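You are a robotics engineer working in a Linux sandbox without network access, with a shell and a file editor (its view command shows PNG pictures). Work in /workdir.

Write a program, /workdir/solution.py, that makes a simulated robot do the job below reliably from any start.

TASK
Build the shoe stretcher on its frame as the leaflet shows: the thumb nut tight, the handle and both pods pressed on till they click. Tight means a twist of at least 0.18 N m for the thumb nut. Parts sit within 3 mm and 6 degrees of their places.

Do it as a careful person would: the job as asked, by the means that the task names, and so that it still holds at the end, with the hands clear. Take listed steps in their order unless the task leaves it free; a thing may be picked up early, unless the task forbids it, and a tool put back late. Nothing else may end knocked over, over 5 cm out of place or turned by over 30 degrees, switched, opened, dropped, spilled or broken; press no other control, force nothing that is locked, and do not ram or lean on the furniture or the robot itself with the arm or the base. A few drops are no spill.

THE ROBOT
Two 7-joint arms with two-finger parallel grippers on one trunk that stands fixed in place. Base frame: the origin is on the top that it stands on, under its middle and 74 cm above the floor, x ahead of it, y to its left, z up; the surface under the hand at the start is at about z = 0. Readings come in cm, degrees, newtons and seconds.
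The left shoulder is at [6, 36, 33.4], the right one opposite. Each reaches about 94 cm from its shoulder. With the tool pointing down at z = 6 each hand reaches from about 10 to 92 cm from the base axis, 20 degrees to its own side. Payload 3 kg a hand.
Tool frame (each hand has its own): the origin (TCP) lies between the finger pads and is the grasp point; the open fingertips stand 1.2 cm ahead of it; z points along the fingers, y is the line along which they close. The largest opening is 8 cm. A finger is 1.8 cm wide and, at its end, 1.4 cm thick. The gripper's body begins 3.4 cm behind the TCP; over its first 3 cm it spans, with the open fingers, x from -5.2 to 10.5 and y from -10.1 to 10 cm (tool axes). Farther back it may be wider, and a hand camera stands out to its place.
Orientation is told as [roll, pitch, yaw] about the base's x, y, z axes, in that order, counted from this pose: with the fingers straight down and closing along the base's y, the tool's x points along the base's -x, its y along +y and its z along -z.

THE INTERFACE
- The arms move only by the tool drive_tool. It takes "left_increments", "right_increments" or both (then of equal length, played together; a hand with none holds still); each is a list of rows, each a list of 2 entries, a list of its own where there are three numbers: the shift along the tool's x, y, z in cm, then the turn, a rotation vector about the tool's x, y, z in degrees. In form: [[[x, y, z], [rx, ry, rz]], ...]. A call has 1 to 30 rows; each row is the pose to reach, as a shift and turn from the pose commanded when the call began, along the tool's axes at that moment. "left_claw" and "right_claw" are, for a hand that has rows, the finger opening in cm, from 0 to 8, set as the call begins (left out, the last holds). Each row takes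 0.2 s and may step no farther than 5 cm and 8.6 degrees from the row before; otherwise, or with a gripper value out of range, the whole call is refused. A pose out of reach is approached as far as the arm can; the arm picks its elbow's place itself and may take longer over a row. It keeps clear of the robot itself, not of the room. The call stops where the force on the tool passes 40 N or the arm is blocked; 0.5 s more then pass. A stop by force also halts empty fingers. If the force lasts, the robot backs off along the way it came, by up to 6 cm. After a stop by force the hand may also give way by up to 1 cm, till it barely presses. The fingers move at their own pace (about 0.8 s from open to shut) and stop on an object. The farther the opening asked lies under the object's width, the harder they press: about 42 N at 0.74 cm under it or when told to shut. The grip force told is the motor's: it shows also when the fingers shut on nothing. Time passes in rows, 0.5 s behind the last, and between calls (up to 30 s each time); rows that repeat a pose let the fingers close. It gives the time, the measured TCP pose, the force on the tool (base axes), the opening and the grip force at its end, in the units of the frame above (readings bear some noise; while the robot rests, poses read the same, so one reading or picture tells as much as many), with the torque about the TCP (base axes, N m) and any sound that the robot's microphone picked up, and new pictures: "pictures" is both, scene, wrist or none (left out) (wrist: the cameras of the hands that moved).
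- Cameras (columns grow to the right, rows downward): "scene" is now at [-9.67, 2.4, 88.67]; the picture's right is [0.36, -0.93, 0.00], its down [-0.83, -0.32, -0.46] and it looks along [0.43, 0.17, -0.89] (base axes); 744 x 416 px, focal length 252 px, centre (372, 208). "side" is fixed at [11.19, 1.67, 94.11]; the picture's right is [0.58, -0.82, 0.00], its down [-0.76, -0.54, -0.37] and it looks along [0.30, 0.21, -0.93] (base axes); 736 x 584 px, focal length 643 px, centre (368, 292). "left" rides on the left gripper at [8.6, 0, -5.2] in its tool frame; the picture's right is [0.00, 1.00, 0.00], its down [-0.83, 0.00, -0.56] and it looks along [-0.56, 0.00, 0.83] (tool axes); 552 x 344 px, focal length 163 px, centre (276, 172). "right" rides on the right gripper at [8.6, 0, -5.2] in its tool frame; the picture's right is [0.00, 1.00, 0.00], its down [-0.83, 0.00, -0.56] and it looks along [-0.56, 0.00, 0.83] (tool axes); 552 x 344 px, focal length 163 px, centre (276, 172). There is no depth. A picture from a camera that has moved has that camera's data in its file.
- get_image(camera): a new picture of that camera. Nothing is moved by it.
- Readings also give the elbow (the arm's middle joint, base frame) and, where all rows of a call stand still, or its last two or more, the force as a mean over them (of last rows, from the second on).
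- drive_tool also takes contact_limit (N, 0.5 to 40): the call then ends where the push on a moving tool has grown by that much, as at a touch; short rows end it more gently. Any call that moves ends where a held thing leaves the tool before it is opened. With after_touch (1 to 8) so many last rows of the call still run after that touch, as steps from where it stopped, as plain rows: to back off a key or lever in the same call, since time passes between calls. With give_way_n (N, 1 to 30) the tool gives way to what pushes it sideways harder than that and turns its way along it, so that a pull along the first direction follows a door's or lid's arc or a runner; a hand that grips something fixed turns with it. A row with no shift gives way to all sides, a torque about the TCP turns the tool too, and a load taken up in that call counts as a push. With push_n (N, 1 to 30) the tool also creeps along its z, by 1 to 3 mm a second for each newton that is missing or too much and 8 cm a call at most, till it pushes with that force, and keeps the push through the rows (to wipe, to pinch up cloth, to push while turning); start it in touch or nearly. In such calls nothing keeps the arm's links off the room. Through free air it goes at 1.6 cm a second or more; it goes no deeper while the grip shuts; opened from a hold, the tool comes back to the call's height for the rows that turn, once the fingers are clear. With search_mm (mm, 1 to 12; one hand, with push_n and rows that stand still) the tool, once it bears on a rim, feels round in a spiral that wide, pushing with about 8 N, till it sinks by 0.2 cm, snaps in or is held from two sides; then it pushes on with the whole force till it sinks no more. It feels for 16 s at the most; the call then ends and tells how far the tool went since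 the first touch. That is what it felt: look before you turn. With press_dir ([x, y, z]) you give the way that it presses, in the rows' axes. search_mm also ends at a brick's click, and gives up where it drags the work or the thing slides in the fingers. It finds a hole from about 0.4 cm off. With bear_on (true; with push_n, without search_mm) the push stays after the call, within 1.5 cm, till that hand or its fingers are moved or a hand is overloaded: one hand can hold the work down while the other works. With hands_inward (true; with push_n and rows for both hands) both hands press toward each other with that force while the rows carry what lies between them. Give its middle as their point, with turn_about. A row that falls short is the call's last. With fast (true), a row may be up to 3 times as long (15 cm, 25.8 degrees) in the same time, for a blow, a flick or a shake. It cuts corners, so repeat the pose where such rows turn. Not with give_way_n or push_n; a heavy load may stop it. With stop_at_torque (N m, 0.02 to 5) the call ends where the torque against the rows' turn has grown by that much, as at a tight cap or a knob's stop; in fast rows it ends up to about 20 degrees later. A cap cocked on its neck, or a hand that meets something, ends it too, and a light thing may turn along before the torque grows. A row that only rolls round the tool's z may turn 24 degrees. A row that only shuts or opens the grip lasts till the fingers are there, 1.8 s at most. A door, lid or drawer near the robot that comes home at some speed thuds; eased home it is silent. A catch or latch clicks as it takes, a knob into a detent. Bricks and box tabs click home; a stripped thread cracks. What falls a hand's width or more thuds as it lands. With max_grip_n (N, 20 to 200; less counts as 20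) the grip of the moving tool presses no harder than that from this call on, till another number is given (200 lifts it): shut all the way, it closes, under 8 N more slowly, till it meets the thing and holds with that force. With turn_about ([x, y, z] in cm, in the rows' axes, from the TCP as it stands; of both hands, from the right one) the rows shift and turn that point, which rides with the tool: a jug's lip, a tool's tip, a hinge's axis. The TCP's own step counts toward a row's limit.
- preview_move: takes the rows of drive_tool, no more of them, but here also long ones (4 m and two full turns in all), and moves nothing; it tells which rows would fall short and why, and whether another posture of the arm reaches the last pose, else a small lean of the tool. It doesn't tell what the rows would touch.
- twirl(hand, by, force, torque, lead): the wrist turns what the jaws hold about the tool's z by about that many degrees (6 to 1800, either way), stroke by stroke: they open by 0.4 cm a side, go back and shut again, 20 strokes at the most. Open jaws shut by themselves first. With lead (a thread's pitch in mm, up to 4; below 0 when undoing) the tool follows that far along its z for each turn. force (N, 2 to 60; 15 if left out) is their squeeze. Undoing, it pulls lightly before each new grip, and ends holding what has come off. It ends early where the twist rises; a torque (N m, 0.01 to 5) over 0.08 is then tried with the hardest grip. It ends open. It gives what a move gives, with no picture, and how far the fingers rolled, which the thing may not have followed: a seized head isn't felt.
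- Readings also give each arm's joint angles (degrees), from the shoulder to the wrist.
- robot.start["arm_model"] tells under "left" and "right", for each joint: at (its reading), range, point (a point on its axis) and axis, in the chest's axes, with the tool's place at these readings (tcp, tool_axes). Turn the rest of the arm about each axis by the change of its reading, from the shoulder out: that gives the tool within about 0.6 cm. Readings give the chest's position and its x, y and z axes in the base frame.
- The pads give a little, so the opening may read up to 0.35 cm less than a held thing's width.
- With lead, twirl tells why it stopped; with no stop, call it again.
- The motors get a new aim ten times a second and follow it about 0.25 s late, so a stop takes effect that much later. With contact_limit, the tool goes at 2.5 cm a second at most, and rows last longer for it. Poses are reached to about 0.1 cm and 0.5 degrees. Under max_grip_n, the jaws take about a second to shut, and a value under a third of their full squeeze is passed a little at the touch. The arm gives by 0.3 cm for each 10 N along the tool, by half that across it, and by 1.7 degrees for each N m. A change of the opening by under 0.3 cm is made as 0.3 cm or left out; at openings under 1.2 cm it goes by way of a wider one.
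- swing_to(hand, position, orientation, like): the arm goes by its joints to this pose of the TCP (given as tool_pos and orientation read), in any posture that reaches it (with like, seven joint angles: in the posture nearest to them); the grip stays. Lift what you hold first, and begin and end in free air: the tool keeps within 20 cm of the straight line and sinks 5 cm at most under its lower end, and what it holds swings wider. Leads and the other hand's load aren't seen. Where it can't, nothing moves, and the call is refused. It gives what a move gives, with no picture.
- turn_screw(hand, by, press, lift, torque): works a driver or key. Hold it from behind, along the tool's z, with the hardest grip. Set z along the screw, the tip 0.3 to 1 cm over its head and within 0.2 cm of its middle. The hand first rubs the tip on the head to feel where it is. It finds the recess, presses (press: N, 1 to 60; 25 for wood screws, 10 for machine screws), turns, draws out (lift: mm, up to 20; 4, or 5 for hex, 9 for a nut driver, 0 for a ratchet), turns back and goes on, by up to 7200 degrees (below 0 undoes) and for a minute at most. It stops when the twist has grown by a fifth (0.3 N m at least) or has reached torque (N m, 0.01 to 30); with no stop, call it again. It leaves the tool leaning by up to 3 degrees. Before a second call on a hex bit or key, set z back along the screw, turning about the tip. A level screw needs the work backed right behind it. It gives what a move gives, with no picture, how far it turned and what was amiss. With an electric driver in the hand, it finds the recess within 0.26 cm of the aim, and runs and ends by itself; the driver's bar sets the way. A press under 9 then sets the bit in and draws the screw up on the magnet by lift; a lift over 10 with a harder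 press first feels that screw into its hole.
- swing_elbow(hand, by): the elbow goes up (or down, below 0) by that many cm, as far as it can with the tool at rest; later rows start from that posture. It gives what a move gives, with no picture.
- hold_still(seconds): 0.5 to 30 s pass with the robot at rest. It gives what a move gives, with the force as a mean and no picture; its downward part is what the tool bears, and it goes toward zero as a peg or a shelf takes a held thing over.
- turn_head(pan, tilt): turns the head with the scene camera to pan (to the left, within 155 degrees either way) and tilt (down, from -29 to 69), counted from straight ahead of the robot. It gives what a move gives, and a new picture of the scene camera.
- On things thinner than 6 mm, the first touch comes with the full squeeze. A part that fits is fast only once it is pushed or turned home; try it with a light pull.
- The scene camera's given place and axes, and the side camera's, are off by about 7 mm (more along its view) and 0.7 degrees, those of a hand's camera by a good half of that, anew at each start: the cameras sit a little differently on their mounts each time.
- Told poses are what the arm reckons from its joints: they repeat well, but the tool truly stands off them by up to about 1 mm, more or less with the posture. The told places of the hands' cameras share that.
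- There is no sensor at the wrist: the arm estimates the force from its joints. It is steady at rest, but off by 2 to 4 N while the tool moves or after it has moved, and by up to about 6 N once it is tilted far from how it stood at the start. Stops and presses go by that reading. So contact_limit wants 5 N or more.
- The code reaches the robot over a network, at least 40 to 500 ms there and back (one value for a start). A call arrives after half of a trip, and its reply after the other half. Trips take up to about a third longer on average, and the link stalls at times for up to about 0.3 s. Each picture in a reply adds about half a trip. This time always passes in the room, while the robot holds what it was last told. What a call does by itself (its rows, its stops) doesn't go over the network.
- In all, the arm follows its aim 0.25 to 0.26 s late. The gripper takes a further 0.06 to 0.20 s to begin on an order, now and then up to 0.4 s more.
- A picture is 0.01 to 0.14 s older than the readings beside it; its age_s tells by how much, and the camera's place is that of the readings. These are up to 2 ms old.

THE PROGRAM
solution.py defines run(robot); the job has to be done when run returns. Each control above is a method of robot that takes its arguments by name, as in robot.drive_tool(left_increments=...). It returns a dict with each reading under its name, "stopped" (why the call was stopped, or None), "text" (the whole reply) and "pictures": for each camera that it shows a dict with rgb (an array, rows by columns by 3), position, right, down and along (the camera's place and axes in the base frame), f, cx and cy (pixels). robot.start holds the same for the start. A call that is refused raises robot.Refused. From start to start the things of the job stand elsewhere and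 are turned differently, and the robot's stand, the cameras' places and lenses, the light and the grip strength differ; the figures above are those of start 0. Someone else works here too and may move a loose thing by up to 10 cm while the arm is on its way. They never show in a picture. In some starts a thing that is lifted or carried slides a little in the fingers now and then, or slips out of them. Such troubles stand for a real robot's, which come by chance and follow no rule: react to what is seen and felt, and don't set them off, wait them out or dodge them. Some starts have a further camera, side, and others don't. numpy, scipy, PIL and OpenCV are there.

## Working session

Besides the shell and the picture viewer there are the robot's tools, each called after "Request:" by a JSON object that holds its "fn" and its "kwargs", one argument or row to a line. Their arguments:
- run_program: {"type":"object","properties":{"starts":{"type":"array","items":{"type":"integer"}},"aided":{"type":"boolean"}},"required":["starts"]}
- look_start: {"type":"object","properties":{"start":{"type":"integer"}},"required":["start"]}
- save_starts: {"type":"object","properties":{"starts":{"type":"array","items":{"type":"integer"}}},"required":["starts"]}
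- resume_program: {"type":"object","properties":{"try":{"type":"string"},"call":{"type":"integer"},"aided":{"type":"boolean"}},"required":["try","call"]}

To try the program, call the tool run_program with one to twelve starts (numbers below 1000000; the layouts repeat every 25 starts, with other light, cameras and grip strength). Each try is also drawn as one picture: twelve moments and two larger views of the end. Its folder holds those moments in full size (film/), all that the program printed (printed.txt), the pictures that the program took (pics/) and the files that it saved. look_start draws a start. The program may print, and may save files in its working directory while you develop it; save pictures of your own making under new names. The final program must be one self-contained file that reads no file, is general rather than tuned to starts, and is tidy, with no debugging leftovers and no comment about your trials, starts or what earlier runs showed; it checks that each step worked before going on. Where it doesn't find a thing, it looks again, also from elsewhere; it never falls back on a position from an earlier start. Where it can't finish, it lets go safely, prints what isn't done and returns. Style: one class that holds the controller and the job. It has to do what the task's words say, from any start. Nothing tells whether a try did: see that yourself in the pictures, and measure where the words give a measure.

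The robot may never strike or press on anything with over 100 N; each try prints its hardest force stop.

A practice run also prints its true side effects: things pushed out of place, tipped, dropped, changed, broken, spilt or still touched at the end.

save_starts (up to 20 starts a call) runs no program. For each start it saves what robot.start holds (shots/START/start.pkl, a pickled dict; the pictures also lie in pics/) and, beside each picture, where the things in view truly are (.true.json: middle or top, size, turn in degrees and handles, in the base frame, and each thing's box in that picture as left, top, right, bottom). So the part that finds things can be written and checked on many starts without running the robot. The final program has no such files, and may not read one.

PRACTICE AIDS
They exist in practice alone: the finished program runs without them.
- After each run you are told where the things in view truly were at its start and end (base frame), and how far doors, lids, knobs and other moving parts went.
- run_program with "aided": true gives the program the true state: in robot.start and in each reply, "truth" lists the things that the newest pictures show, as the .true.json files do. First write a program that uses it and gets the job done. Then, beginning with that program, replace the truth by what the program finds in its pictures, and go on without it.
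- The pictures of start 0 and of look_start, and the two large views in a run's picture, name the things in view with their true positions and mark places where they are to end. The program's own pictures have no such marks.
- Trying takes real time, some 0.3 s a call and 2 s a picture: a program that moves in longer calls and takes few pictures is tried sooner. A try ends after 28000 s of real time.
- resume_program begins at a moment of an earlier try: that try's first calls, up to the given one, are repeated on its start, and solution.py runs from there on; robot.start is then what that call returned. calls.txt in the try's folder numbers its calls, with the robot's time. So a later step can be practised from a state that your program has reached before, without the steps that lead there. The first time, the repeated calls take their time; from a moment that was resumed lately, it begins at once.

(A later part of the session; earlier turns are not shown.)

```bash
cd /workdir && cat src/h_job.py
```

```text
# ---------------------------------------------------------------- the robot at work

SURVEY = ((-16, -2, 19, 0), (2, -2, 14, 0), (24, -2, 19, 0), (29, -1, 19, -90), (3, -1, 14, -90), (-15, -1, 19, -90),
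          (-14, -4, 19, -179), (0, 1, 14, -179), (22, -1, 19, -179))
PROBES = ((0, 0), (0, 0), (0.17, 0), (-0.17, 0), (0, 0.17), (0, -0.17))
SEATED = 0.22
SHOWN = 0.35


class Fitter:
    """Drives the arms through the job, one at a time. A step that goes wrong raises RuntimeError and is tried afresh."""

    def __init__(self, robot):
        self.robot, self.state = robot, robot.start
        self.arms = [arm_of(robot.start, hand) for hand in ("left", "right")]
        self.world = {}
        self.lost = set(PARTS)
        self.mounted = []
        self.held = None
        self.clicks = 0
        self.misses = Counter()
        self.rng = np.random.default_rng(0)

    # ------------------------------------------------------------ moving

    def reading(self, key):
        return self.state[f"{self.arm.hand}_{key}"]

    @property
    def tool(self):
        return tool_pose(self.reading("tool_pos"), *self.reading("orientation"))

    @property
    def joints(self):
        return np.array([self.reading("joint angles")], float)

    @property
    def opening(self):
        return self.reading("opening")

    @property
    def load(self):
        return carry(self.held.pose, SHAPES[self.held.name].hull) if self.held else NO_LOAD

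    def ground(self):
        return terrain({name: T for name, T in self.world.items() if not (self.held and name == self.held.name)})

    def note(self, state):
        """Takes in a reply: counts clicks and notices a part that has slipped."""
        self.state = state
        self.clicks += any(word in str(state.get("heard")) for word in ("snap", "click"))
        if self.held and (self.opening < 0.3 or "left the tool" in (state["stopped"] or "")):
            name = self.held.name
            self.arm.mishaps[id(self.held.grip)] += 1
            self.world[name], self.held = self.tool @ self.held.pose, None
            self.lost.add(name)
            raise RuntimeError(f"the {name} slipped out of the fingers")

    def drive(self, path, opening=None, **options):
        """Plays poses as rows and tells whether all of them were played."""
        if opening is not None:
            options[f"{self.arm.hand}_claw"] = float(np.clip(opening, 0, 8))
        for first in range(0, len(path), 20):
            rows = [step_of(inv(self.tool) @ T).reshape(2, 3).tolist() for T in path[first:first + 20]]
            self.note(self.robot.drive_tool(**{f"{self.arm.hand}_increments": rows}, **options))
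            if self.state["stopped"] or any("out of reach" in key for key in self.state):
                return False
        return True

    def move(self, *goals, **options):
        return self.drive(through(self.tool, *goals), **options)

    def ease(self, goal, force=8, step=0.35):
        """Moves gently and stops at a touch."""
        return self.drive(line(self.tool, goal, step, 2), contact_limit=force)

    def set_fingers(self, opening):
        self.drive([self.tool], opening)

    def travel(self, goal, ahead=(), opening=None, hint=np.zeros((0, 7))):
        """Goes to a pose clear of everything, in a posture from which the poses ahead can be followed."""
        ground = self.ground()
        for _ in range(3):
            now = leeway(self.arm, ground, self.joints)[0]
            for way in ways(ground, self.tool, goal, max(self.opening, opening or 0), self.load):
                least, joints = follow(self.arm, ground, self.joints, through(self.tool, *way, goal))
                if least[0] > min(0, now - 0.2) and follow(self.arm, ground, joints, ahead)[0] > 0:
                    if way[0][2, 3] > self.tool[2, 3] + 0.3:
                        self.move(way[0])
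                    if self.move(*way[1:], goal, opening=opening):
                        return
                    break
            if not self.swing(ground, *arrivals(self.arm, ground, goal, ahead, hint)):
                break
            if self.move(*way_out(self.arm, ground, goal, self.load)[::-1], goal, opening=opening):
                return
        raise RuntimeError("no way to a pose was found")

    def swing(self, ground, ends, leeways):
        """Swings the arm, high over the table, into one of some postures; tells whether it got there."""
        for tried in range(min(len(ends) + 1, 4) if len(ends) else 0):
            self.drive(way_out(self.arm, ground, self.tool, self.load))
            for stops in islice(swings(self.arm, ground, self.joints[0], ends, leeways), tried, tried + 1):
                with suppress(self.robot.Refused):
                    for joints, tool in zip(stops, forward(self.arm, stops)[0]):
                        angles = Rotation.from_matrix((tool @ DOWN)[:3, :3]).as_euler("xyz", degrees=True)
                        self.note(self.robot.swing_to(hand=self.arm.hand, position=tool[:3, 3].tolist(),
                                                      orientation=angles.tolist(), like=joints.tolist()))
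                    return True
        return False

    def park(self):
        parked = np.array([PARKED[self.arm.hand]], float)
        if not self.swing(self.ground(), parked, np.zeros(1)):
            self.travel(forward(self.arm, parked)[0][0])

    def use(self, arm):
        if arm is not self.arm:
            self.park()
            self.arm = arm

    def visit(self, goals, onward, opening):
        """Takes an arm to one of some poses, from which it can go on by a shift; gives that pose."""
        ground, fist = self.ground(), Record(width=opening)
        for arm in sorted(self.arms, key=lambda arm: arm is not self.arm):
            costs = cramp(arm, ground, goals, fist, opening) + [apart(self.tool, goal)[1] / 45 for goal in goals]
            for goal in goals[np.argsort(costs)[:min(np.isfinite(costs).sum(), 5)]]:
                ahead = through(goal, shifted(goal, onward))
                if len(arrivals(arm, ground, goal, ahead, self.joints)[0]):
                    with suppress(RuntimeError):
                        self.use(arm)
                        self.travel(goal, ahead, opening)
                        return goal
        raise RuntimeError("no arm gets to a place")

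    # ------------------------------------------------------------ looking

    def look(self):
        picture = self.robot.get_image(camera=self.arm.hand)["pictures"][self.arm.hand]
        return make_view(picture, self.tool, self.opening, self.arm.mount)

    def search(self, name, views, area, hints=(), loose=0):
        """Looks for a thing in an area of the pictures and notes it if it is there."""
        stances = PARTS[name].stances if name in PARTS else np.array(UPRIGHT)
        others = {other: T for other, T in self.world.items() if other not in self.lost}
        score, T = sighting(name, [*hints, *guesses(SHAPES[name], stances, views, area, loose, self.rng)], views, others)
        if score > FOUND:
            self.world[name] = T
            self.lost.discard(name)
        return score > FOUND

    def survey_poses(self):
        x, y = self.world["frame"][:2, 3]
        return [tool_pose((x + dx, y + dy, z), yaw=max(yaw, np.degrees(np.arctan2(y + dy - 36, x + dx - 6)) - 200))
                for dy, dx, z, yaw in SURVEY]

    def bench(self):
        return self.world["frame"][:2, 3] + ((-29, -27), (29, 38))

    def survey(self):
        """Finds the frame, sets the cameras right by it and finds the parts round it."""
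        left, right = self.arms
        self.arm = right
        self.move(at_height(self.tool, 36), forward(right, np.array([PARKED["right"]]))[0][0])
        self.arm = left
        for y in (22, 45, 0):
            self.move(tool_pose((36, y, 32)))
            if self.search("frame", [self.look()], ((15, y - 42), (55, y + 42))):
                break
        else:
            raise RuntimeError("the frame was not found")
        views = []
        for tool in self.survey_poses():
            self.move(tool)
            views.append(self.look())
        _, self.world["frame"], left.mount = calibrate(self.world["frame"], views, left.mount)
        views += self.calibrate_right()
        for name in (*HALVES, "heel", "spindle", "wheel", "nut", "yoke", "handle", *SOCKETS):
            hints = {"handle": [at_height(self.world["spindle"] @ pose((-13.75, 0, 0)), 2.58)] if "spindle" in self.world else [],
                     "yoke": [at_height(self.world["wheel"] @ pose(yaw=yaw) @ pose((6.4, 0, 0)), 1.75) for yaw in (0, 180)]
                     if "wheel" in self.world else []}
            any(self.search(name, views, self.bench(), hints.get(name, ())) for _ in range(3))
        for holder, name in (("rest", "spindle"), ("board", "yoke")):
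            if name in self.world:
                self.world[holder] = at_height(self.world[name], 0)

    def calibrate_right(self):
        """Sets the right hand's camera right and gives its pictures. That arm stays unused if it can't see the frame well."""
        frame, right, views = self.world["frame"], self.arms.pop(), []
        if norm(frame[:2, 3] - right.base) < 75:
            self.use(right)
            for yaw in (-90, 0, 90, 170):
                with suppress(RuntimeError):
                    self.travel(tool_pose((*frame[:2, 3] - (0, 3), 15), yaw=yaw))
                    views.append(self.look())
        if len(views) > 2:
            fit, _, right.mount = calibrate(frame, views, right.mount)
            if fit > 0.55:
                self.arms.append(right)
                return views
        self.use(self.arms[0])
        return []

    def find(self, name):
        """Looks for a part round the place where it was last, and then all over the bench."""
        views = []
        if name in self.world:
            centre = carry(self.world[name], SHAPES[name].centre)[:2]
            seat = nearest_seat(name, self.world[name], self.world["frame"])
            hints = [seated_seen(name, seat, self.world, self.look())[1]] if norm(seat[:2, 3] - centre) < 8 else []
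            for yaw in heading(self.tool @ DOWN) + np.array([0, -90, 90, 180]):
                with suppress(RuntimeError):
                    self.travel(tool_pose((*centre, 15), yaw=yaw) @ pose((2, 0, 0)), opening=8)
                    views.append(self.look())
                if len(views) > 1 and self.search(name, views, (centre - 13, centre + 13), hints, int(len(views) > 2)):
                    return
        self.use(self.arms[0])
        for tool in self.survey_poses():
            with suppress(RuntimeError):
                self.travel(tool)
                views.append(self.look())
        if not any(self.search(name, views, self.bench(), loose=loose) for loose in (0, 0, 1, 1)):
            raise RuntimeError(f"the {name} was not found")

    def measure(self):
        """The pose of the held part and that of its seat, both from one picture."""
        held, view = self.held, self.look()
        held.support, self.world[held.name] = held_seen(held.name, self.tool @ held.pose, self.world, view)
        held.pose = inv(self.tool) @ self.world[held.name]
        frame = assembly_seen(self.world, self.mounted, view)
        return self.world[held.name], nearest_seat(held.name, self.world[held.name], frame)

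    def check(self, name):
        """How far a part that was let go still is from its seat. The frame has play in its tray, so its pose is kept up."""
        view = self.look()
        frame = assembly_seen(self.world, self.mounted, view)
        seat = nearest_seat(name, self.world[name], frame)
        score, T = seated_seen(name, seat, self.world, view)
        if score < SHOWN:
            self.lost.add(name)
            raise RuntimeError(f"the {name} does not show on its seat")
        self.world[name] = T
        level = at_height(pose(frame[:3, 3], yaw=heading(frame)), 0)
        motion = self.world["frame"] @ nudge(step_of(inv(self.world["frame"]) @ level) / 2) @ inv(self.world["frame"])
        self.world.update({other: motion @ self.world[other] for other in ("frame", *self.mounted)})
        return lag(name, T, seat, way_of(name, self.world))

    # ------------------------------------------------------------ taking and putting down

    def pick(self, name, move):
        hover, grip = backed(move.take), move.grip
        self.use(move.arm)
        self.travel(hover, through(hover, move.take) + move.path, grip.opening, move.postures)
        score, seen = sighting(name, [self.world[name]], [self.look()], self.world)
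        if score < STILL_THERE:
            self.lost.add(name)
            raise RuntimeError(f"the {name} is no longer where it was seen")
        seen = self.world[name] = min(seen @ PARTS[name].alike, key=lambda T: apart(T @ grip.tool, move.take)[1])
        take = seen @ grip.tool
        shift, turn = apart(take, move.take)
        if shift > 0.6 or turn > 12:
            raise RuntimeError(f"the {name} lies otherwise than it seemed to")
        self.move(backed(take, 3))
        if self.ease(take, 10) or apart(self.tool, take)[0] < 0.35:
            self.set_fingers(0)
        if abs(self.opening - grip.width) > 0.7 or self.opening < 0.3:
            self.set_fingers(grip.opening)
            self.move(hover)
            self.arm.mishaps[id(grip)] += 1
            self.lost.add(name)
            raise RuntimeError(f"the {name} did not come between the fingers")
        _, T = best_fit(name, [seen], self.look(), self.world, (0.15, 0.15, 0.04, 1.5, 1.5, 4), None)
        self.held = Record(name=name, grip=grip, origin=seen, pose=inv(self.tool) @ T)

    def let_go(self, gap):
        name = self.held.name
        self.world[name], self.held = self.tool @ self.held.pose, None
        self.set_fingers(self.opening + gap)

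    def back_out(self):
        self.drive(line(self.tool, backed(self.tool), 1.2, 2))

    def put_down(self, end):
        name = self.held.name
        self.travel(raised(end @ inv(self.held.pose), 2), [end @ inv(self.held.pose)])
        self.measure()
        put = end @ inv(self.held.pose)
        self.move(raised(put, 1))
        self.ease(raised(put, -0.05))
        self.let_go(1.2)
        self.back_out()
        self.world[name] = end

    # ------------------------------------------------------------ mounting

    def aim(self, name, way, aside):
        """Brings the held part in line with its seat, just before it meets anything; gives its lag.

        Tiny moves stick, so each correction comes with a run-up.
        """
        item = PARTS[name]
        for remaining in range(4, -1, -1):
            T, seat = self.measure()
            if apart(self.held.pose, inv(self.held.grip.tool))[1] > 20:
                raise RuntimeError(f"the {name} has turned in the fingers")
            goal = shifted(seat, aside - way * (item.gate + GATE_GAP))
            miss = carry(goal, item.lead) - carry(T, item.lead)
            straight = apart(T, goal)[1] < item.lax
            if not remaining or (straight and norm(np.cross(miss, way)) < 0.07 and abs(miss @ way) < 0.3):
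                return lag(name, T, seat, way)
            tool = shifted(self.tool, miss) if straight else goal @ inv(self.held.pose)
            self.move(shifted(tool, -way * RUN_UP), tool)

    def advance(self, name, way, distance, force, step):
        """Moves the held part along its way till it touches; gives its lag."""
        self.ease(shifted(self.tool, way * distance), force, step)
        return lag(name, *self.measure(), way)

    def insert(self, name, move):
        """Brings the held part onto its pins or into its hole, and on as far as it goes under a light push."""
        item, way = PARTS[name], way_of(name, self.world)
        before = shifted(move.put, -way * (item.gate + GATE_GAP + RUN_UP - item.drop))
        self.travel(before, through(before, move.put))
        inside = item.gate - item.entry
        for _ in range(4):
            probe = np.insert(PROBES[self.misses[name] % len(PROBES)], np.abs(item.way).argmax(), 0)
            left = self.aim(name, way, self.world["frame"][:3, :3] @ probe)
            if name == "handle":
                self.push(way, 18, search_mm=3)
                left = lag(name, *self.measure(), way)
            else:
                left = self.advance(name, way, left - inside, 7, 0.15)
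            if inside + 0.25 < left < item.gate - 0.12:
                left = self.advance(name, way, left - inside, 13, 0.15)
            if left < inside + 0.25:
                break
            self.misses[name] += 1
            self.move(shifted(self.tool, -way * (item.gate + GATE_GAP + RUN_UP - left)))
        else:
            raise RuntimeError(f"the {name} would not go on")
        for force in (9, 14):
            if left > item.drop + 0.15 and name not in ("nut", *SOCKETS):
                left = self.advance(name, way, left - item.drop, force, 0.3)

    def shake_down(self, name):
        """Swings a toe half to and fro between the open fingers till it finds its short pin."""
        middle = self.tool
        for reach in (0.5, 0.9):
            if self.check(name) > 0.5:
                for side in (1, -1, 0):
                    self.ease(middle @ pose((0, side * reach, 0)), 7, 0.15)

    def push(self, way, force=30, **options):
        self.drive([self.tool] * 15, push_n=force, press_dir=(way @ self.tool[:3, :3]).tolist(), **options)

    def press(self, name):
        """Presses a part home with the shut fingers; tells whether it clicked."""
        way, clicks = way_of(name, self.world), self.clicks
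        seat = seat_of(name, self.world)
        point = carry(seat, PARTS[name].press) - way * lag(name, self.world[name], seat, way)
        level = abs(way[2]) < 0.5
        touch = point + (0.6 * UP - 0.95 * way if level else 1.2 * UP)
        start = self.visit(np.array([tool_pose(touch - 2 * way, yaw=heading(self.world["frame"]) + yaw)
                                     for yaw in range(0, 360, 180 if level else 30)]), 2.5 * way, 0)
        self.ease(shifted(start, 2.1 * way))
        if name in CLICKING:
            self.push(way)
        else:
            self.ease(shifted(self.tool, way * PARTS[name].gate), 15)
        self.move(start, raised(start, 2))
        return self.clicks > clicks

    def tighten(self):
        """Turns the nut, which is between the fingers, down its stud till it is tight."""
        over = seat_of("nut", self.world)[:2, 3]
        for _ in range(8):
            self.note(self.robot.twirl(hand=self.arm.hand, by=720, force=20, torque=0.3, lead=1.0))
            if "torque asked" in self.state["text"]:
                return True
            self.move(tool_pose((*over, self.tool[2, 3]), yaw=heading(self.tool @ DOWN)))
        return False

    def mount(self, name, move):
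        """Mounts the held part and lets go of it; tells whether it is fast by now."""
        clicks = self.clicks
        self.insert(name, move)
        if name == "handle" and self.clicks == clicks:
            self.push(way_of(name, self.world))
        fast = name not in CLICKING or self.clicks > clicks
        if name == "nut":
            self.world[name], self.held = self.tool @ self.held.pose, None
            fast = self.tighten()
        elif name in HALVES:
            self.let_go(0.5)
            self.shake_down(name)
        else:
            self.let_go(0.7)
        self.back_out()
        return fast

    def finish(self, name, fast):
        """Presses or turns a part that is on its way till it sits fast on its seat."""
        for _ in range(4):
            if self.check(name) < SEATED and fast:
                self.world[name] = nearest_seat(name, self.world[name], self.world["frame"])
                self.mounted.append(name)
                return
            if name == "nut":
                grip = PARTS[name].grips[0]
                goal = self.visit(backed(self.world[name] @ PARTS[name].alike @ grip.tool), -4.5 * UP, grip.opening)
                self.ease(backed(goal, -4.5))
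                fast = self.tighten()
                self.back_out()
            else:
                fast = self.press(name) or fast
        self.lost.add(name)
        raise RuntimeError(f"the {name} would not go home")

    # ------------------------------------------------------------ the job

    def carry_out(self, name, move):
        """Takes a part and mounts it or puts it down elsewhere. If that fails, the part goes back where it was."""
        self.pick(name, move)
        try:
            if move.mounting:
                self.finish(name, self.mount(name, move))
            else:
                self.put_down(move.end)
        except RuntimeError:
            if self.held:
                self.arm.mishaps[id(move.grip)] += 1
                self.put_down(self.held.origin)
            raise

    def bring_on(self, name):
        if name in self.lost:
            self.find(name)
        if engaged(name, self.world):
            self.finish(name, name not in ("nut", *CLICKING))
        elif move := next_move(self.arms, name, self.world):
            self.carry_out(name, move)
        else:
            self.lost.add(name)
            raise RuntimeError(f"there is no way to take the {name}")

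    def make_room(self, name):
        """Takes a part out of a place that the assembly would wall in."""
        for _ in range(3):
            try:
                if name in self.lost:
                    self.find(name)
                if move := early_move(self.arms, name, self.world):
                    self.carry_out(name, move)
                return
            except RuntimeError as trouble:
                print(f"Trying again: {trouble}.")

    def work(self):
        self.survey()
        for name in ("heel", "nut", *SOCKETS):
            self.make_room(name)
        for name in ORDER:
            for _ in range(9):
                try:
                    self.bring_on(name)
                except RuntimeError as trouble:
                    print(f"Trying again: {trouble}.")
                if name in self.mounted:
                    break
            else:
                raise RuntimeError(f"the {name} could not be mounted")

    def run(self):
        try:
            self.work()
        except (RuntimeError, self.robot.Refused) as trouble:
            print(f"Stopped: {trouble}.")
        with suppress(RuntimeError, self.robot.Refused):
            if "frame" in self.world:
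                self.drive(way_out(self.arm, self.ground(), self.tool))
        missing = [name for name in ORDER if name not in self.mounted]
        print(f"Not done: {', '.join(missing)}." if missing else "The shoe stretcher is built.")


def run(robot):
    Fitter(robot).run()
```

```bash
cd /workdir && cat src/a_math.py src/c_arm.py src/e_parts.py src/f_plan.py
```

```text
"""Builds the shoe stretcher on its frame with two arms and their hand cameras.

Lengths are in cm, angles in degrees. A pose is a 4 x 4 matrix. Every part is a small mesh; it is
found and measured by matching the edges of that mesh with the pictures.
"""
from collections import Counter
from contextlib import suppress
from itertools import islice, product
from types import SimpleNamespace as Record

import cv2
import numpy as np
from numpy.linalg import inv, norm
from scipy.spatial.transform import Rotation


# ---------------------------------------------------------------- poses

def unit(v):
    return v / (norm(v, axis=-1, keepdims=True) + 1e-12)


def pose(shift=(0, 0, 0), roll=0, pitch=0, yaw=0):
    T = np.eye(4)
    T[:3, :3] = Rotation.from_euler("xyz", [roll, pitch, yaw], degrees=True).as_matrix()
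    T[:3, 3] = shift
    return T


def nudge(step):
    """The pose of a shift and a rotation vector."""
    T = np.eye(4)
    T[:3, :3] = Rotation.from_rotvec(step[3:], degrees=True).as_matrix()
    T[:3, 3] = step[:3]
    return T


def step_of(T):
    return np.r_[T[:3, 3], Rotation.from_matrix(T[:3, :3]).as_rotvec(degrees=True)]


def apart(A, B):
    """Distance and angle between two poses."""
    step = step_of(inv(A) @ B)
    return norm(step[:3]), norm(step[3:])


def carry(T, points):
    """Points moved by a pose, or by each of a row of poses."""
    shift = T[:3, 3] if T.ndim == 2 else T[:, None, :3, 3]
    return np.asarray(points, float) @ T[..., :3, :3].swapaxes(-1, -2) + shift


def shifted(T, shift):
    T = T.copy()
    T[:3, 3] += shift
    return T


def raised(T, height):
    return shifted(T, (0, 0, height))


def at_height(T, z):
    return raised(T, z - T[2, 3])


def heading(T):
    return np.degrees(np.arctan2(T[1, 0], T[0, 0]))


def line(A, B, cm, degrees):
    """Poses from A (left out) to B in even steps no longer than those given."""
    step = step_of(inv(A) @ B)
    count = int(np.ceil(max(norm(step[:3]) / cm, norm(step[3:]) / degrees, 1e-3)))
    return [A @ nudge(step * (i + 1) / count) for i in range(count)]


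UP = np.array([0, 0, 1.0])
DOWN = np.diag([-1.0, 1, -1, 1])
FLIP = np.diag([-1.0, -1, 1, 1])


def tool_pose(position, roll=0, pitch=0, yaw=0):
    return pose(position, roll, pitch, yaw) @ DOWN


# ---------------------------------------------------------------- arm kinematics

COLUMN_RADII = np.array([9.6, 9.6, 6.7, 5.3, 8.1, 8.3, 9.6, 9.6, 8, 14])
LIMB_RADII = np.array([6.5, 6, 5.5, 4, 2.9, 4.9, 7.2, 5, 5, 4.5, 4.2, 4.2, 1.8, 3, 3])


def arm_of(start, hand):
    """An arm's joints in the base frame, and the mount of its camera."""
    model, chest = start["arm_model"][hand], start["chest position"]
    tool = pose(np.add(model["tcp"], chest))
    tool[:3, :3] = Rotation.from_matrix(np.transpose(model["tool_axes"])).as_matrix()
    axis, point = unit(np.array(model["axis"], float)), np.add(model["point"], chest)
    cross = np.cross(np.eye(3), axis[:, None])
    low, high = np.transpose(model["range"])
    mount = inv(tool_pose(start[f"{hand}_tool_pos"], *start[f"{hand}_orientation"])) @ camera_pose(start["pictures"][hand])
    return Record(hand=hand, at=np.array(model["at"]), low=low, high=high, axis=axis, cross=cross, square=cross @ cross,
                  point=point, base=point[0, :2], side=-np.sign(axis[0, 2]), tool=tool, mount=mount, mishaps=Counter())


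def forward(arm, joints):
    """Tool poses, joint points and joint axes for rows of joint angles."""
    angle = np.radians(joints - arm.at)[..., None, None]
    turns = np.eye(3) + np.sin(angle) * arm.cross + (1 - np.cos(angle)) * arm.square
    R, t = np.tile(np.eye(3), (len(joints), 1, 1)), np.zeros((len(joints), 3))
    points, axes = [], []
    for i in range(7):
        points.append(R @ arm.point[i] + t)
        axes.append(R @ arm.axis[i])
        R = R @ turns[:, i]
        t = points[-1] - R @ arm.point[i]
    tool = np.tile(np.eye(4), (len(joints), 1, 1))
    tool[:, :3, :3], tool[:, :3, 3] = R @ arm.tool[:3, :3], R @ arm.tool[:3, 3] + t
    return tool, np.stack(points, 1), np.stack(axes, 1)


def inverse(arm, goal, joints, rounds):
    """Moves rows of joint angles by least steps toward a tool pose; tells which of them got there."""
    low, high = arm.low + 1.5, arm.high - 1.5
    for remaining in range(rounds, -1, -1):
        tool, points, axes = forward(arm, joints)
        turn = Rotation.from_matrix(goal[:3, :3] @ tool[:, :3, :3].transpose(0, 2, 1)).as_rotvec()
        error = np.c_[goal[:3, 3] - tool[:, :3, 3], 20 * turn]
        there = norm(error, axis=1) < 0.15
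        if there.all() or not remaining:
            return joints, there
        J = np.concatenate([np.cross(axes, tool[:, None, :3, 3] - points), 20 * axes], 2)
        J = J * np.where((joints <= low) | (joints >= high), 0.2, 1)[..., None]
        move = np.degrees(J @ np.linalg.solve(J.transpose(0, 2, 1) @ J + np.eye(6), error[..., None]))[..., 0]
        move *= np.minimum(1, 30 / (np.abs(move).max(1, keepdims=True) + 1e-9))
        joints = np.clip(joints + move, low, high)


def arm_balls(arm, joints):
    """Centres of the balls that fill both arms' columns (COLUMN_RADII) and this arm from the elbow on (LIMB_RADII)."""
    tool, point, axis = forward(arm, joints)
    shoulder, wrist = point[:, 1], point[:, 5]
    column = [shoulder - (0, 0, h) for h in (27, 21, 15, 9)] + [shoulder + s * axis[:, 1] for s in (-6, 6)]
    column += [shoulder * (1, -1, 1) - (0, 0, h) for h in (27, 21, 15, 0)]
    limb = [point[:, 3]] + [wrist + back * arm.side * axis[:, 4] - aside * axis[:, 5]
                            for back, aside in ((28, 0), (22, 0), (15, 5), (8, 6.6), (0, 7), (0, 0))]
    hand = [(0, 0, -24), (0, 0, -19), (0, 0, -14), (0, -7, -6.5), (0, 7, -6.5), (8, 0, -6), (0, -3.5, -1), (0, 3.5, -1)]
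    return np.stack(column, 1), np.concatenate([np.stack(limb, 1), carry(tool, hand)], 1)


def postures(arm, tool):
    """Different sets of joint angles that reach a tool pose."""
    x, y, _ = tool[:3, 3] - arm.point[0]
    bearing = arm.side * np.degrees(np.arctan2(y, x))
    wrists = ((0, 60), (-70, 25), (70, 25))
    seeds = [(swing - bearing, 15, -swing, 130, *wrist, roll) for swing, wrist, roll in product(range(-70, 71, 35), wrists, (-160, -45, 70))]
    joints, there = inverse(arm, tool, np.clip(seeds, arm.low, arm.high), 14)
    return joints[there & ((np.abs(joints[:, 4]) < 100) | (joints[:, 5] > 15))]

# ---------------------------------------------------------------- how the parts are held and where they go

def grips(point, width, slack, yaw=0, leans=(0,), rolls=(0,), cost=0, firm=True, proud=0):
    """Tool poses in a part's axes, with the camera on either side; a leaning tool keeps its lowest corner as high.

    Only a firm grip serves for mounting. With the part on its seat, the fingers may reach by proud into the assembly.
    """
    found = []
    for lean, roll, flip in product(leans, rolls, (np.eye(4), FLIP)):
        lift = 0.9 * np.sin(np.radians(abs(lean))) - 1.2 * (1 - np.cos(np.radians(lean)))
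        tool = pose(np.add(point, (0, 0, lift)), yaw=yaw) @ pose(roll=roll) @ pose(pitch=lean) @ DOWN @ flip
        found.append(Record(tool=tool, width=width, opening=min(width + slack, 8), firm=firm, proud=proud,
                            cost=cost + abs(lean) / 12 + abs(roll) / 8))
    return found


def spins(step, ends=(0,)):
    return [pose(roll=roll, yaw=yaw) for roll in range(0, 360, step) for yaw in ends]


def part(seat, lead, gate, entry, press, grips, stances, alike=(np.eye(4),), way=(0, 0, -1), drop=0, lax=0.9):
    """Seat and way are in the frame's axes; the rest is in the part's own.

    lead: the point that meets a pin or a hole first, at gate before the seat; it has to go in by entry.
    press: the point to press on. drop: how far over its seat it is let go. lax: the angle that it may be off.
    """
    return Record(seat=seat, lead=np.array(lead, float), gate=gate, entry=entry, press=np.array(press, float), grips=grips,
                  stances=np.array(stances), alike=np.array(alike), way=np.array(way, float), drop=drop, lax=lax)


GATE_GAP = 0.35
RUN_UP = 0.6
LEANS = (0, -15, 15, -30, 30, -45, 45)
UPRIGHT = [np.eye(4)]
HALVES = ("left half", "right half")
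CLICKING = ("handle", *SOCKETS)


def half_part(side):
    """Only deep grips hold a toe half. They leave no room for a finger at the seat, so it slides down the last of the way."""
    holds = []
    for x, y, z, width, cost in ((1.2, 1.95, 2, 3.55, 0), (2.8, 1.8, 1.7, 3.35, 1), (-3.6, 1.5, 2.3, 3, 0)):
        holds += grips((x, side * y, z), width, 2, leans=LEANS[:3], cost=cost, firm=x > 0, proud=0.1)
        holds += grips((x, side * y, z), width, 2, leans=LEANS[3:], cost=cost + 1, firm=False)
    return part(pose((6.36, side * 0.42, 1.4)), (-4.44, side * 1.18, 0), 4.9, 0.6, (-6.1, side * 1.3, 4.4), holds, UPRIGHT, drop=2.9)


def pod_part(name, side):
    holds = grips((-1.15, 0, 0.55), 1.5, 1.3, leans=(-12, -16), cost=-1, proud=0.5)
    holds += grips((-0.3, 0, 0.58), 1.5, 1.1, leans=LEANS, firm=False)
    for yaw in (30, 60, 90, 120, 150):
        holds += grips((-0.15, 0, 0.58), 2, 1.1, yaw, LEANS, cost=3, firm=False)
    seat = pose(np.add((6.36, side * 0.42, 1.67), SOCKETS[name]), pitch=90)
    return part(seat, (1.16, 0, 0), 0.9, 0.5, (-1.14, 0, 0), holds, [pose((0, 0, 0.8))], spins(10), lax=4)


NUT_ON_TABLE = pose((0, 0, 0.7), pitch=90)
NUT_GRIPS = grips((0, 0, 1.5), 2.4, 1.2) + grips((0, 0, 1.4), 2.4, 1.0, leans=LEANS, cost=0.5, firm=False)
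SPINDLE_GRIPS = (grips((0.6, 0, 0.62), 0.7, 1.8, proud=3) + grips((4.3, 0, 0.95), 1.5, 1.4, leans=LEANS, cost=1)
                 + [grip for x in (0.3, -2.6, -4.3, -7.5) for grip in grips((x, 0, 0.62), 0.7, 1.6, leans=LEANS, cost=1 - x / 2)])

HEEL_GRIPS = (grips((1.2, 0, 3.2), 5.3, 2.2, leans=LEANS[:5]) + grips((1.2, 0, 4.2), 5.1, 2.2, leans=LEANS[:5], cost=1)
              + grips((0.3, 0, 4.2), 5.1, 2.2, 90, LEANS[:5], cost=1, firm=False))
YOKE_GRIPS = (grips((-1.2, 0, 0.8), 4.5, 1.5, leans=LEANS[:3], proud=0.3) + grips((0, 0, 0.85), 3.8, 0.9, 90, cost=1, proud=0.4)
              + grips((-1.2, 0, 0.45), 4.5, 1.2, leans=LEANS[:3], rolls=(-10, 10), firm=False))
WHEEL_GRIPS = grips((0, 0, 0.5), 3.6, 1.6, leans=LEANS[:3])
HANDLE_GRIPS = (grips((-0.6, 0, 0.82), 2.3, 1.4, leans=LEANS) + grips((-1.85, 0, 0.3), 2.3, 1.4, leans=LEANS, cost=0.5)
                + grips((0, 0, 0.82), 4.6, 1.2, 90, LEANS, firm=False))

PARTS = {
    "left half": half_part(1),
    "right half": half_part(-1),
    "spindle": part(pose((-6.53, 0, 3.8)), (4.26, 0, 0), 1.8, 1.1, (1, 0, 0), SPINDLE_GRIPS,
                    [pose((0, 0, 2.65)), pose((0, 0, 0.75), pitch=-2.4)], spins(15), lax=0.6),
    "heel": part(pose((-7.33, 0, 1.4)), (0.05, 0, 0), 4.2, 0.6, (0.05, 0, 4.4), HEEL_GRIPS, UPRIGHT),
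    "yoke": part(pose((3.06, 0, 5.95)), (0, 0, -0.15), 1.1, 0.55, (-0.6, 0, 0.15), YOKE_GRIPS,
                 [pose((0, 0, 1.75)), pose((0, 0, 0.15))], lax=1.5),
    "nut": part(pose((4.12, 0, 6.8), pitch=90), (0.7, 0, 0), 0.8, 0.2, (-0.7, 0, 0),
                [Record(**{**vars(grip), "tool": inv(NUT_ON_TABLE) @ grip.tool}) for grip in NUT_GRIPS],
                [NUT_ON_TABLE], spins(15), lax=1.5),
    "wheel": part(pose((-12.38, 0, 3.8)), (0, 0, 0), 3.2, 0.7, (-0.7, 0, 1.3), WHEEL_GRIPS,
                  [pose((0, 0, 3.4)), pose((0, 0, 1.92))], spins(15, (0, 180)), (1, 0, 0), lax=1.5),
    "handle": part(pose((-15.8, 0, 3.8)), (2.33, 0, 0), 1.4, 0.7, (-2.31, 0, 0), HANDLE_GRIPS,
                   [pose((0, 0, 2.58)), pose((0, 0, 1.23))], spins(10), (1, 0, 0), lax=1.5),
    "white pod": pod_part("white pod", 1),
    "blue pod": pod_part("blue pod", -1),
}
ORDER = list(PARTS)

# ---------------------------------------------------------------- keeping clear

CELL = 0.25
SPOTS = np.mgrid[-15:95:CELL, -70:115:CELL].transpose(1, 2, 0)
MAST = (1.6, 0.8)
SHOULDERS = ((6, 36), (6, -36))
HOME = {"left": (15, -20, 0, 135, 0, 65, -45), "right": (-15, -20, 0, 135, 0, 65, -45)}
PARKED = {"left": (-25, -33, -30, 142, -17, 68, -45), "right": (-42, -31, 13, 144, 8, 66, -33)}
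NO_LOAD = np.zeros((0, 3))

HAND = np.concatenate([skin(faces(rings)[0], 0.9)[0] for rings in (
    box(-2.2, 2.2, -10.2, 10.2, -4.4, -3.4), box(-3.2, 3.2, -10.2, 10.2, -10, -4.4), box(-5.2, -3.2, -1.6, 1.6, -9, -4.4),
    box(3.2, 7.2, -1.6, 1.6, -9, -5), box(7.2, 10.5, -1.6, 1.6, -8, -4.2), lathe([(4.6, -20), (4.6, -10)]))]
    + [np.linspace((x, -y, z), (x, y, z), 17) for x, y, z in
       ((-2.2, 10.2, -3.4), (2.2, 10.2, -3.4), (-3.2, 10.2, -4.4), (3.2, 10.2, -4.4), (-5.2, 1.6, -4.4), (10.5, 1.6, -4.2))])
FINGERS = np.concatenate([np.r_[skin(faces(rings)[0], 0.35)[0], rings[0]] for rings in fingers(0)])
FINGER_SIDES = np.outer(np.repeat([-0.5, 0.5], len(FINGERS) // 2), (0, 1, 0))


def cells(points):
    index = np.clip(np.round((points[..., :2] - SPOTS[0, 0]) / CELL).astype(int), 0, np.subtract(SPOTS.shape[:2], 1))
    return index[..., 0], index[..., 1]


def terrain(world):
    """A map of heights: the things, the leaflet behind the frame, the work places on both sides and the robot."""
    along, across = carry(inv(world["frame"]), np.insert(SPOTS, 2, 0, axis=2))[..., :2].transpose(2, 0, 1)
    leaflets = (np.abs(along + 2.2) < 21.5) | (along > 31) | (along < -44)
    heights = np.clip(1.4 * (across - 18.3), 0, 27) * leaflets
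    heights = np.maximum(heights, np.select([along < -56, along < -45, along > 29.5], [7, 1.5, 2.4], 0)).astype(np.float32)
    heights[norm(SPOTS - MAST, axis=2) < 5] = 100
    for name, T in world.items():
        points = carry(T, SHAPES[name].cloud)
        np.maximum.at(heights, cells(points), np.float32(points[:, 2]))
    ground = Record(heights=heights, grown={}, for_arm=cv2.dilate(heights, disc(6)))
    for shoulder in SHOULDERS:
        heights[norm(SPOTS - shoulder, axis=2) < 7.5] = 42
    return ground


def disc(radius):
    reach = int(radius / CELL)
    return np.uint8(np.hypot(*np.mgrid[-reach:reach + 1, -reach:reach + 1]) <= reach + 0.3)


def headroom(ground, tools, points, aside):
    """For each tool pose, how high points that ride with it stay over all that lies within aside of them."""
    if aside not in ground.grown:
        ground.grown[aside] = cv2.dilate(ground.heights, disc(aside))
    points = carry(tools, points)
    return (points[..., 2] - ground.grown[aside][cells(points)]).min(1)


def cramp(arm, ground, tools, grip, opening, allowance=0):
    """A cost for how tightly the hand fits at each tool pose; infinite where it doesn't."""
    cost = np.full(len(tools), np.inf)
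    wrist = norm(tools[:, :2, 3] - 25 * tools[:, :2, 2] - arm.base, axis=1)
    rows = np.flatnonzero((tools[:, 2, 2] < -0.15) & (np.abs(tools[:, 2, 1]) < 0.52) & (wrist > 24) & (wrist < 79))
    tips = np.concatenate([FINGERS + width * FINGER_SIDES for width in (grip.width, opening)])
    for price, finger_gap, hand_gap in ((6, 0, 0.25), (3, 0.25, 0.5), (1, 0.25, 1), (0, 0.5, 1.5)):
        rows = rows[headroom(ground, tools[rows], HAND, hand_gap) > 0.15 + hand_gap / 2]
        rows = rows[headroom(ground, tools[rows], tips, finger_gap * (not allowance)) > 0.04 - allowance]
        cost[rows] = price + 8 * np.abs(tools[rows, 2, 1]) + np.maximum(0, np.abs(wrist[rows] - 52) - 22) / 2
    return cost


def leeway(arm, ground, joints):
    """For rows of joint angles, about how many cm the arm is from its limits, from itself and from the room."""
    column, limb = arm_balls(arm, joints)
    own = norm(column[:, :, None] - limb[:, None], axis=3) - COLUMN_RADII[:, None] - LIMB_RADII
    room = limb[:, :9, 2] - LIMB_RADII[:9] - ground.for_arm[cells(limb[:, :9])]
    limits = np.minimum(joints - arm.low, arm.high - joints) / 4 - 0.4
    return np.minimum.reduce([own.min((1, 2)), room.min(1), limits.min(1)])


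def follow(arm, ground, joints, path):
    """For each posture, the least leeway while the tool follows a path (below zero where it can't) and the last angles."""
    least, joints = np.full(len(joints), 3.0), joints.copy()
    for tool in path:
        rows = np.flatnonzero(least > -1)
        if not len(rows):
            break
        joints[rows], there = inverse(arm, tool, joints[rows], 4)
        least[rows] = np.where(there, np.minimum(least[rows], leeway(arm, ground, joints[rows])), -9)
    return least, joints


def ways(ground, A, B, opening, load=NO_LOAD):
    """Paths from over A to over B that stay as low as the hand and its load allow, the plainest first."""
    yaw = (heading(B @ pose(yaw=90)) - heading(A @ pose(yaw=90)) + 180) % 360 - 180
    tilt = step_of(inv(A) @ pose(yaw=-yaw) @ B)[3:]
    shift = B[:3, 3] - A[:3, 3]
    points = np.r_[HAND, FINGERS + opening * FINGER_SIDES, load]
    for turn_at, turn in product((None, 0.5, 1, 0), [yaw] + [yaw - np.copysign(360, yaw)] * int(abs(yaw) > 30)):
        corners = np.array([(0, 0), (1, 1)] if turn_at is None else [(0, 0), (turn_at, 0), (turn_at, 1), (1, 1)], float)
        steps = (np.diff(corners, axis=0) * (norm(shift) / 3, (abs(turn) + norm(tilt)) / 8)).max(1)
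        marks = np.r_[0, np.cumsum(steps + 1e-6)]
        at = np.linspace(0, marks[-1], 2 * int(np.ceil(marks[-1])) + 1)
        moved, turned = (np.interp(at, marks, share)[:, None] for share in corners.T)
        path = np.tile(A, (len(at), 1, 1))
        path[:, :3, :3] = (Rotation.from_euler("z", turned * turn, degrees=True).as_matrix() @ A[:3, :3]
                           @ Rotation.from_rotvec(turned * tilt, degrees=True).as_matrix())
        path[:, :3, 3] += moved * shift
        needed = path[:, 2, 3] + np.maximum(0, 0.9 - headroom(ground, path, points, 1.25))
        gaps = np.abs(np.subtract.outer(np.arange(len(at)), np.arange(len(at))))
        path[:, 2, 3] = (needed - 1.2 * np.maximum(gaps - 2, 0)).max(1)
        if path[:, 2, 3].max() < max(A[2, 3], B[2, 3], 25) + 1:
            yield list(path[::2])


def through(*poses):
    """Rows along straight lines through poses, the first left out."""
    return [row for A, B in zip(poses, poses[1:]) for row in line(A, B, 4.5, 8.4)]


def backed(tool, distance=4.5):
    return tool @ pose((0, 0, -distance))


def way_out(arm, ground, tool, load=NO_LOAD):
    """Rows from a tool pose up into free air, away from the shoulder where that is near."""
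    outward = np.r_[tool[:2, 3] - arm.base, 0]
    top = shifted(at_height(tool, max(tool[2, 3], 25)), unit(outward) * max(0, 38 - norm(outward)))
    return through(tool, *next(ways(ground, tool, top, 8, load), []), top)


def arrivals(arm, ground, goal, ahead, hint):
    """Postures in free air that suit going down to a goal and on from there, and how much leeway each of them leaves."""
    joints = np.r_[postures(arm, goal), hint]
    coming, tops = follow(arm, ground, joints, [goal, *way_out(arm, ground, goal)])
    least = np.minimum(coming, follow(arm, ground, joints, ahead)[0]).clip(max=1.5)
    return tops[least > 0], least[least > 0]


def swings(arm, ground, joints, ends, leeways):
    """Rows of postures that lead through free air to one of the ends, in short steps; the best first."""
    def clear(before, after):
        sweep = np.linspace(before, after, 16)
        return headroom(ground, forward(arm, sweep)[0], HAND, 1.25).min() > 5 and leeway(arm, ground, sweep).min() > -0.5

    for via, end in product(([], [HOME[arm.hand]]), ends[np.argsort(norm(ends - joints, axis=1) / 300 - leeways)]):
        stops = np.array([joints, *via, end])
        if all(map(clear, stops, stops[1:])):
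            yield np.concatenate([np.linspace(before, after, 2 + int(np.abs(after - before)[:6].max() / 45))[1:]
                                  for before, after in zip(stops, stops[1:])])


# ---------------------------------------------------------------- choosing a move

STAGING_COST = 4


def choices(arm, name, world, ends, mounting):
    """Pairs of tool poses that take a part and put it down in one of the poses ends, the best first."""
    item = PARTS[name]
    ground = terrain({other: T for other, T in world.items() if other != name})
    found = []
    for grip in item.grips:
        if grip.firm or not mounting:
            takes, puts = world[name] @ item.alike @ grip.tool, ends @ grip.tool
            take_costs = cramp(arm, ground, takes, grip, grip.opening)
            if np.isfinite(take_costs).any():
                put_costs = cramp(arm, ground, puts, grip, grip.width + 0.8, grip.proud * mounting)
                turns = np.degrees(np.arccos(np.clip((np.einsum("aij,bij->ab", takes[:, :3, :3], puts[:, :3, :3]) - 1) / 2, -1, 1)))
                costs = grip.cost + 2 * arm.mishaps[id(grip)] + take_costs[:, None] + put_costs + turns / 90
                found += [Record(cost=costs[i, j], arm=arm, grip=grip, take=takes[i], put=puts[j], end=ends[j], mounting=mounting)
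                          for i, j in np.argwhere(np.isfinite(costs))]
    return ground, sorted(found, key=lambda move: move.cost)


def first_move(arm, name, world, ends, run_in, mounting):
    """The best move that the arm can make in one go, with its path; run_in leads to the end pose."""
    ground, moves = choices(arm, name, world, ends, mounting)
    known, best, tried = {}, None, 0

    def usable(tool):
        key = tool.round(2).tobytes()
        if key not in known:
            joints = postures(arm, tool)
            least = follow(arm, ground, joints, [tool, backed(tool), *way_out(arm, ground, backed(tool))])[0]
            known[key] = joints[least > 0.2], least[least > 0.2]
        return known[key]

    for move in moves:
        if len(known) > 70 or tried > 14 or (best and move.cost > best.cost - 0.5):
            break
        if len(usable(move.take)[0]) and len(usable(move.put)[0]):
            tried += 1
            before, after = shifted(move.put, -run_in), backed(move.put)
            for way in ways(ground, move.take, before, move.grip.width, carry(inv(move.grip.tool), SHAPES[name].hull)):
                move.path = through(move.take, *way, before, move.put, after) + way_out(arm, ground, after)
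                joints, least = usable(move.take)
                least = np.minimum(least, follow(arm, ground, joints, move.path)[0])
                if least.max() > 0.2:
                    move.cost += 2 * max(0, 1.2 - least.max())
                    move.postures = joints[least > 0.2]
                    best = move if not best or move.cost < best.cost else best
                    break
    return best


def seat_of(name, world):
    return world["frame"] @ PARTS[name].seat


def cheapest(moves, good_enough):
    """The best of some moves, or the first that is good enough; they are worked out only as far as needed."""
    best = None
    for move in filter(None, moves):
        best = move if not best or move.cost < best.cost else best
        if best.cost < good_enough:
            break
    return best


def mounting_move(arms, name, world):
    item = PARTS[name]
    ends = raised(seat_of(name, world), item.drop) @ item.alike
    run_in = way_of(name, world) * (item.gate + GATE_GAP + RUN_UP - item.drop)
    return cheapest((first_move(arm, name, world, ends, run_in, True) for arm in arms), 2.5)


def roomy_spots(arm, name, world):
    """Places on the table to put a part down, the roomiest near by first."""
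    heights = terrain({other: T for other, T in world.items() if other != name}).heights
    heights[np.abs(SPOTS[..., 1] - world["frame"][1, 3]) > 34] += 1
    low, high = (cv2.distanceTransform(np.uint8(heights < top), cv2.DIST_L2, 5) * CELL for top in (0.1, 4.5))
    merit = (np.minimum(low - SHAPES[name].radius, 5) + np.minimum(high, 14) / 2 - norm(SPOTS - world[name][:2, 3], axis=2) / 12
             - np.maximum(np.abs(norm(SPOTS - arm.base, axis=2) - 50) - 18, 0) / 2 - np.maximum(18 - SPOTS[..., 0], 0))
    for _ in range(3):
        spot = SPOTS.reshape(-1, 2)[merit.argmax()]
        yield np.r_[spot, 0]
        merit[norm(SPOTS - spot, axis=2) < 12] = -99


def staging_move(arm, arms, name, world, later):
    """A move to a roomy place from which the part can be mounted in the later world; its cost counts both."""
    stance = shifted(PARTS[name].stances[-1], -SHAPES[name].centre * (1, 1, 0))
    for spot in roomy_spots(arm, name, world):
        ends = np.array([pose(spot, yaw=yaw) @ stance for yaw in range(0, 360, 20)])
        while len(ends) and (move := first_move(arm, name, world, ends, np.array([0, 0, -2.0]), False)):
            if then := mounting_move(arms, name, {**later, name: move.end}):
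                move.cost += then.cost + STAGING_COST
                return move
            ends = ends[[apart(end, move.end)[1] > 50 for end in ends]]
    return None


def next_move(arms, name, world):
    """Mounts a part, or first puts it somewhere better."""
    def moves():
        yield mounting_move(arms, name, world)
        yield from (staging_move(arm, arms, name, world, world) for arm in arms)

    return cheapest(moves(), STAGING_COST + 3)


def early_move(arms, name, world):
    """A move that gets a part out of a place that the parts before it would wall in, if it lies in one."""
    later = {**world, **{other: seat_of(other, world) for other in ORDER[:ORDER.index(name)]}}
    late = next_move(arms, name, later)
    if late and late.cost < 2.5 * STAGING_COST:
        return None
    early = cheapest((staging_move(arm, arms, name, world, later) for arm in arms), 2.5 * STAGING_COST)
    return early if early and (not late or early.cost < late.cost - 2) else None
```

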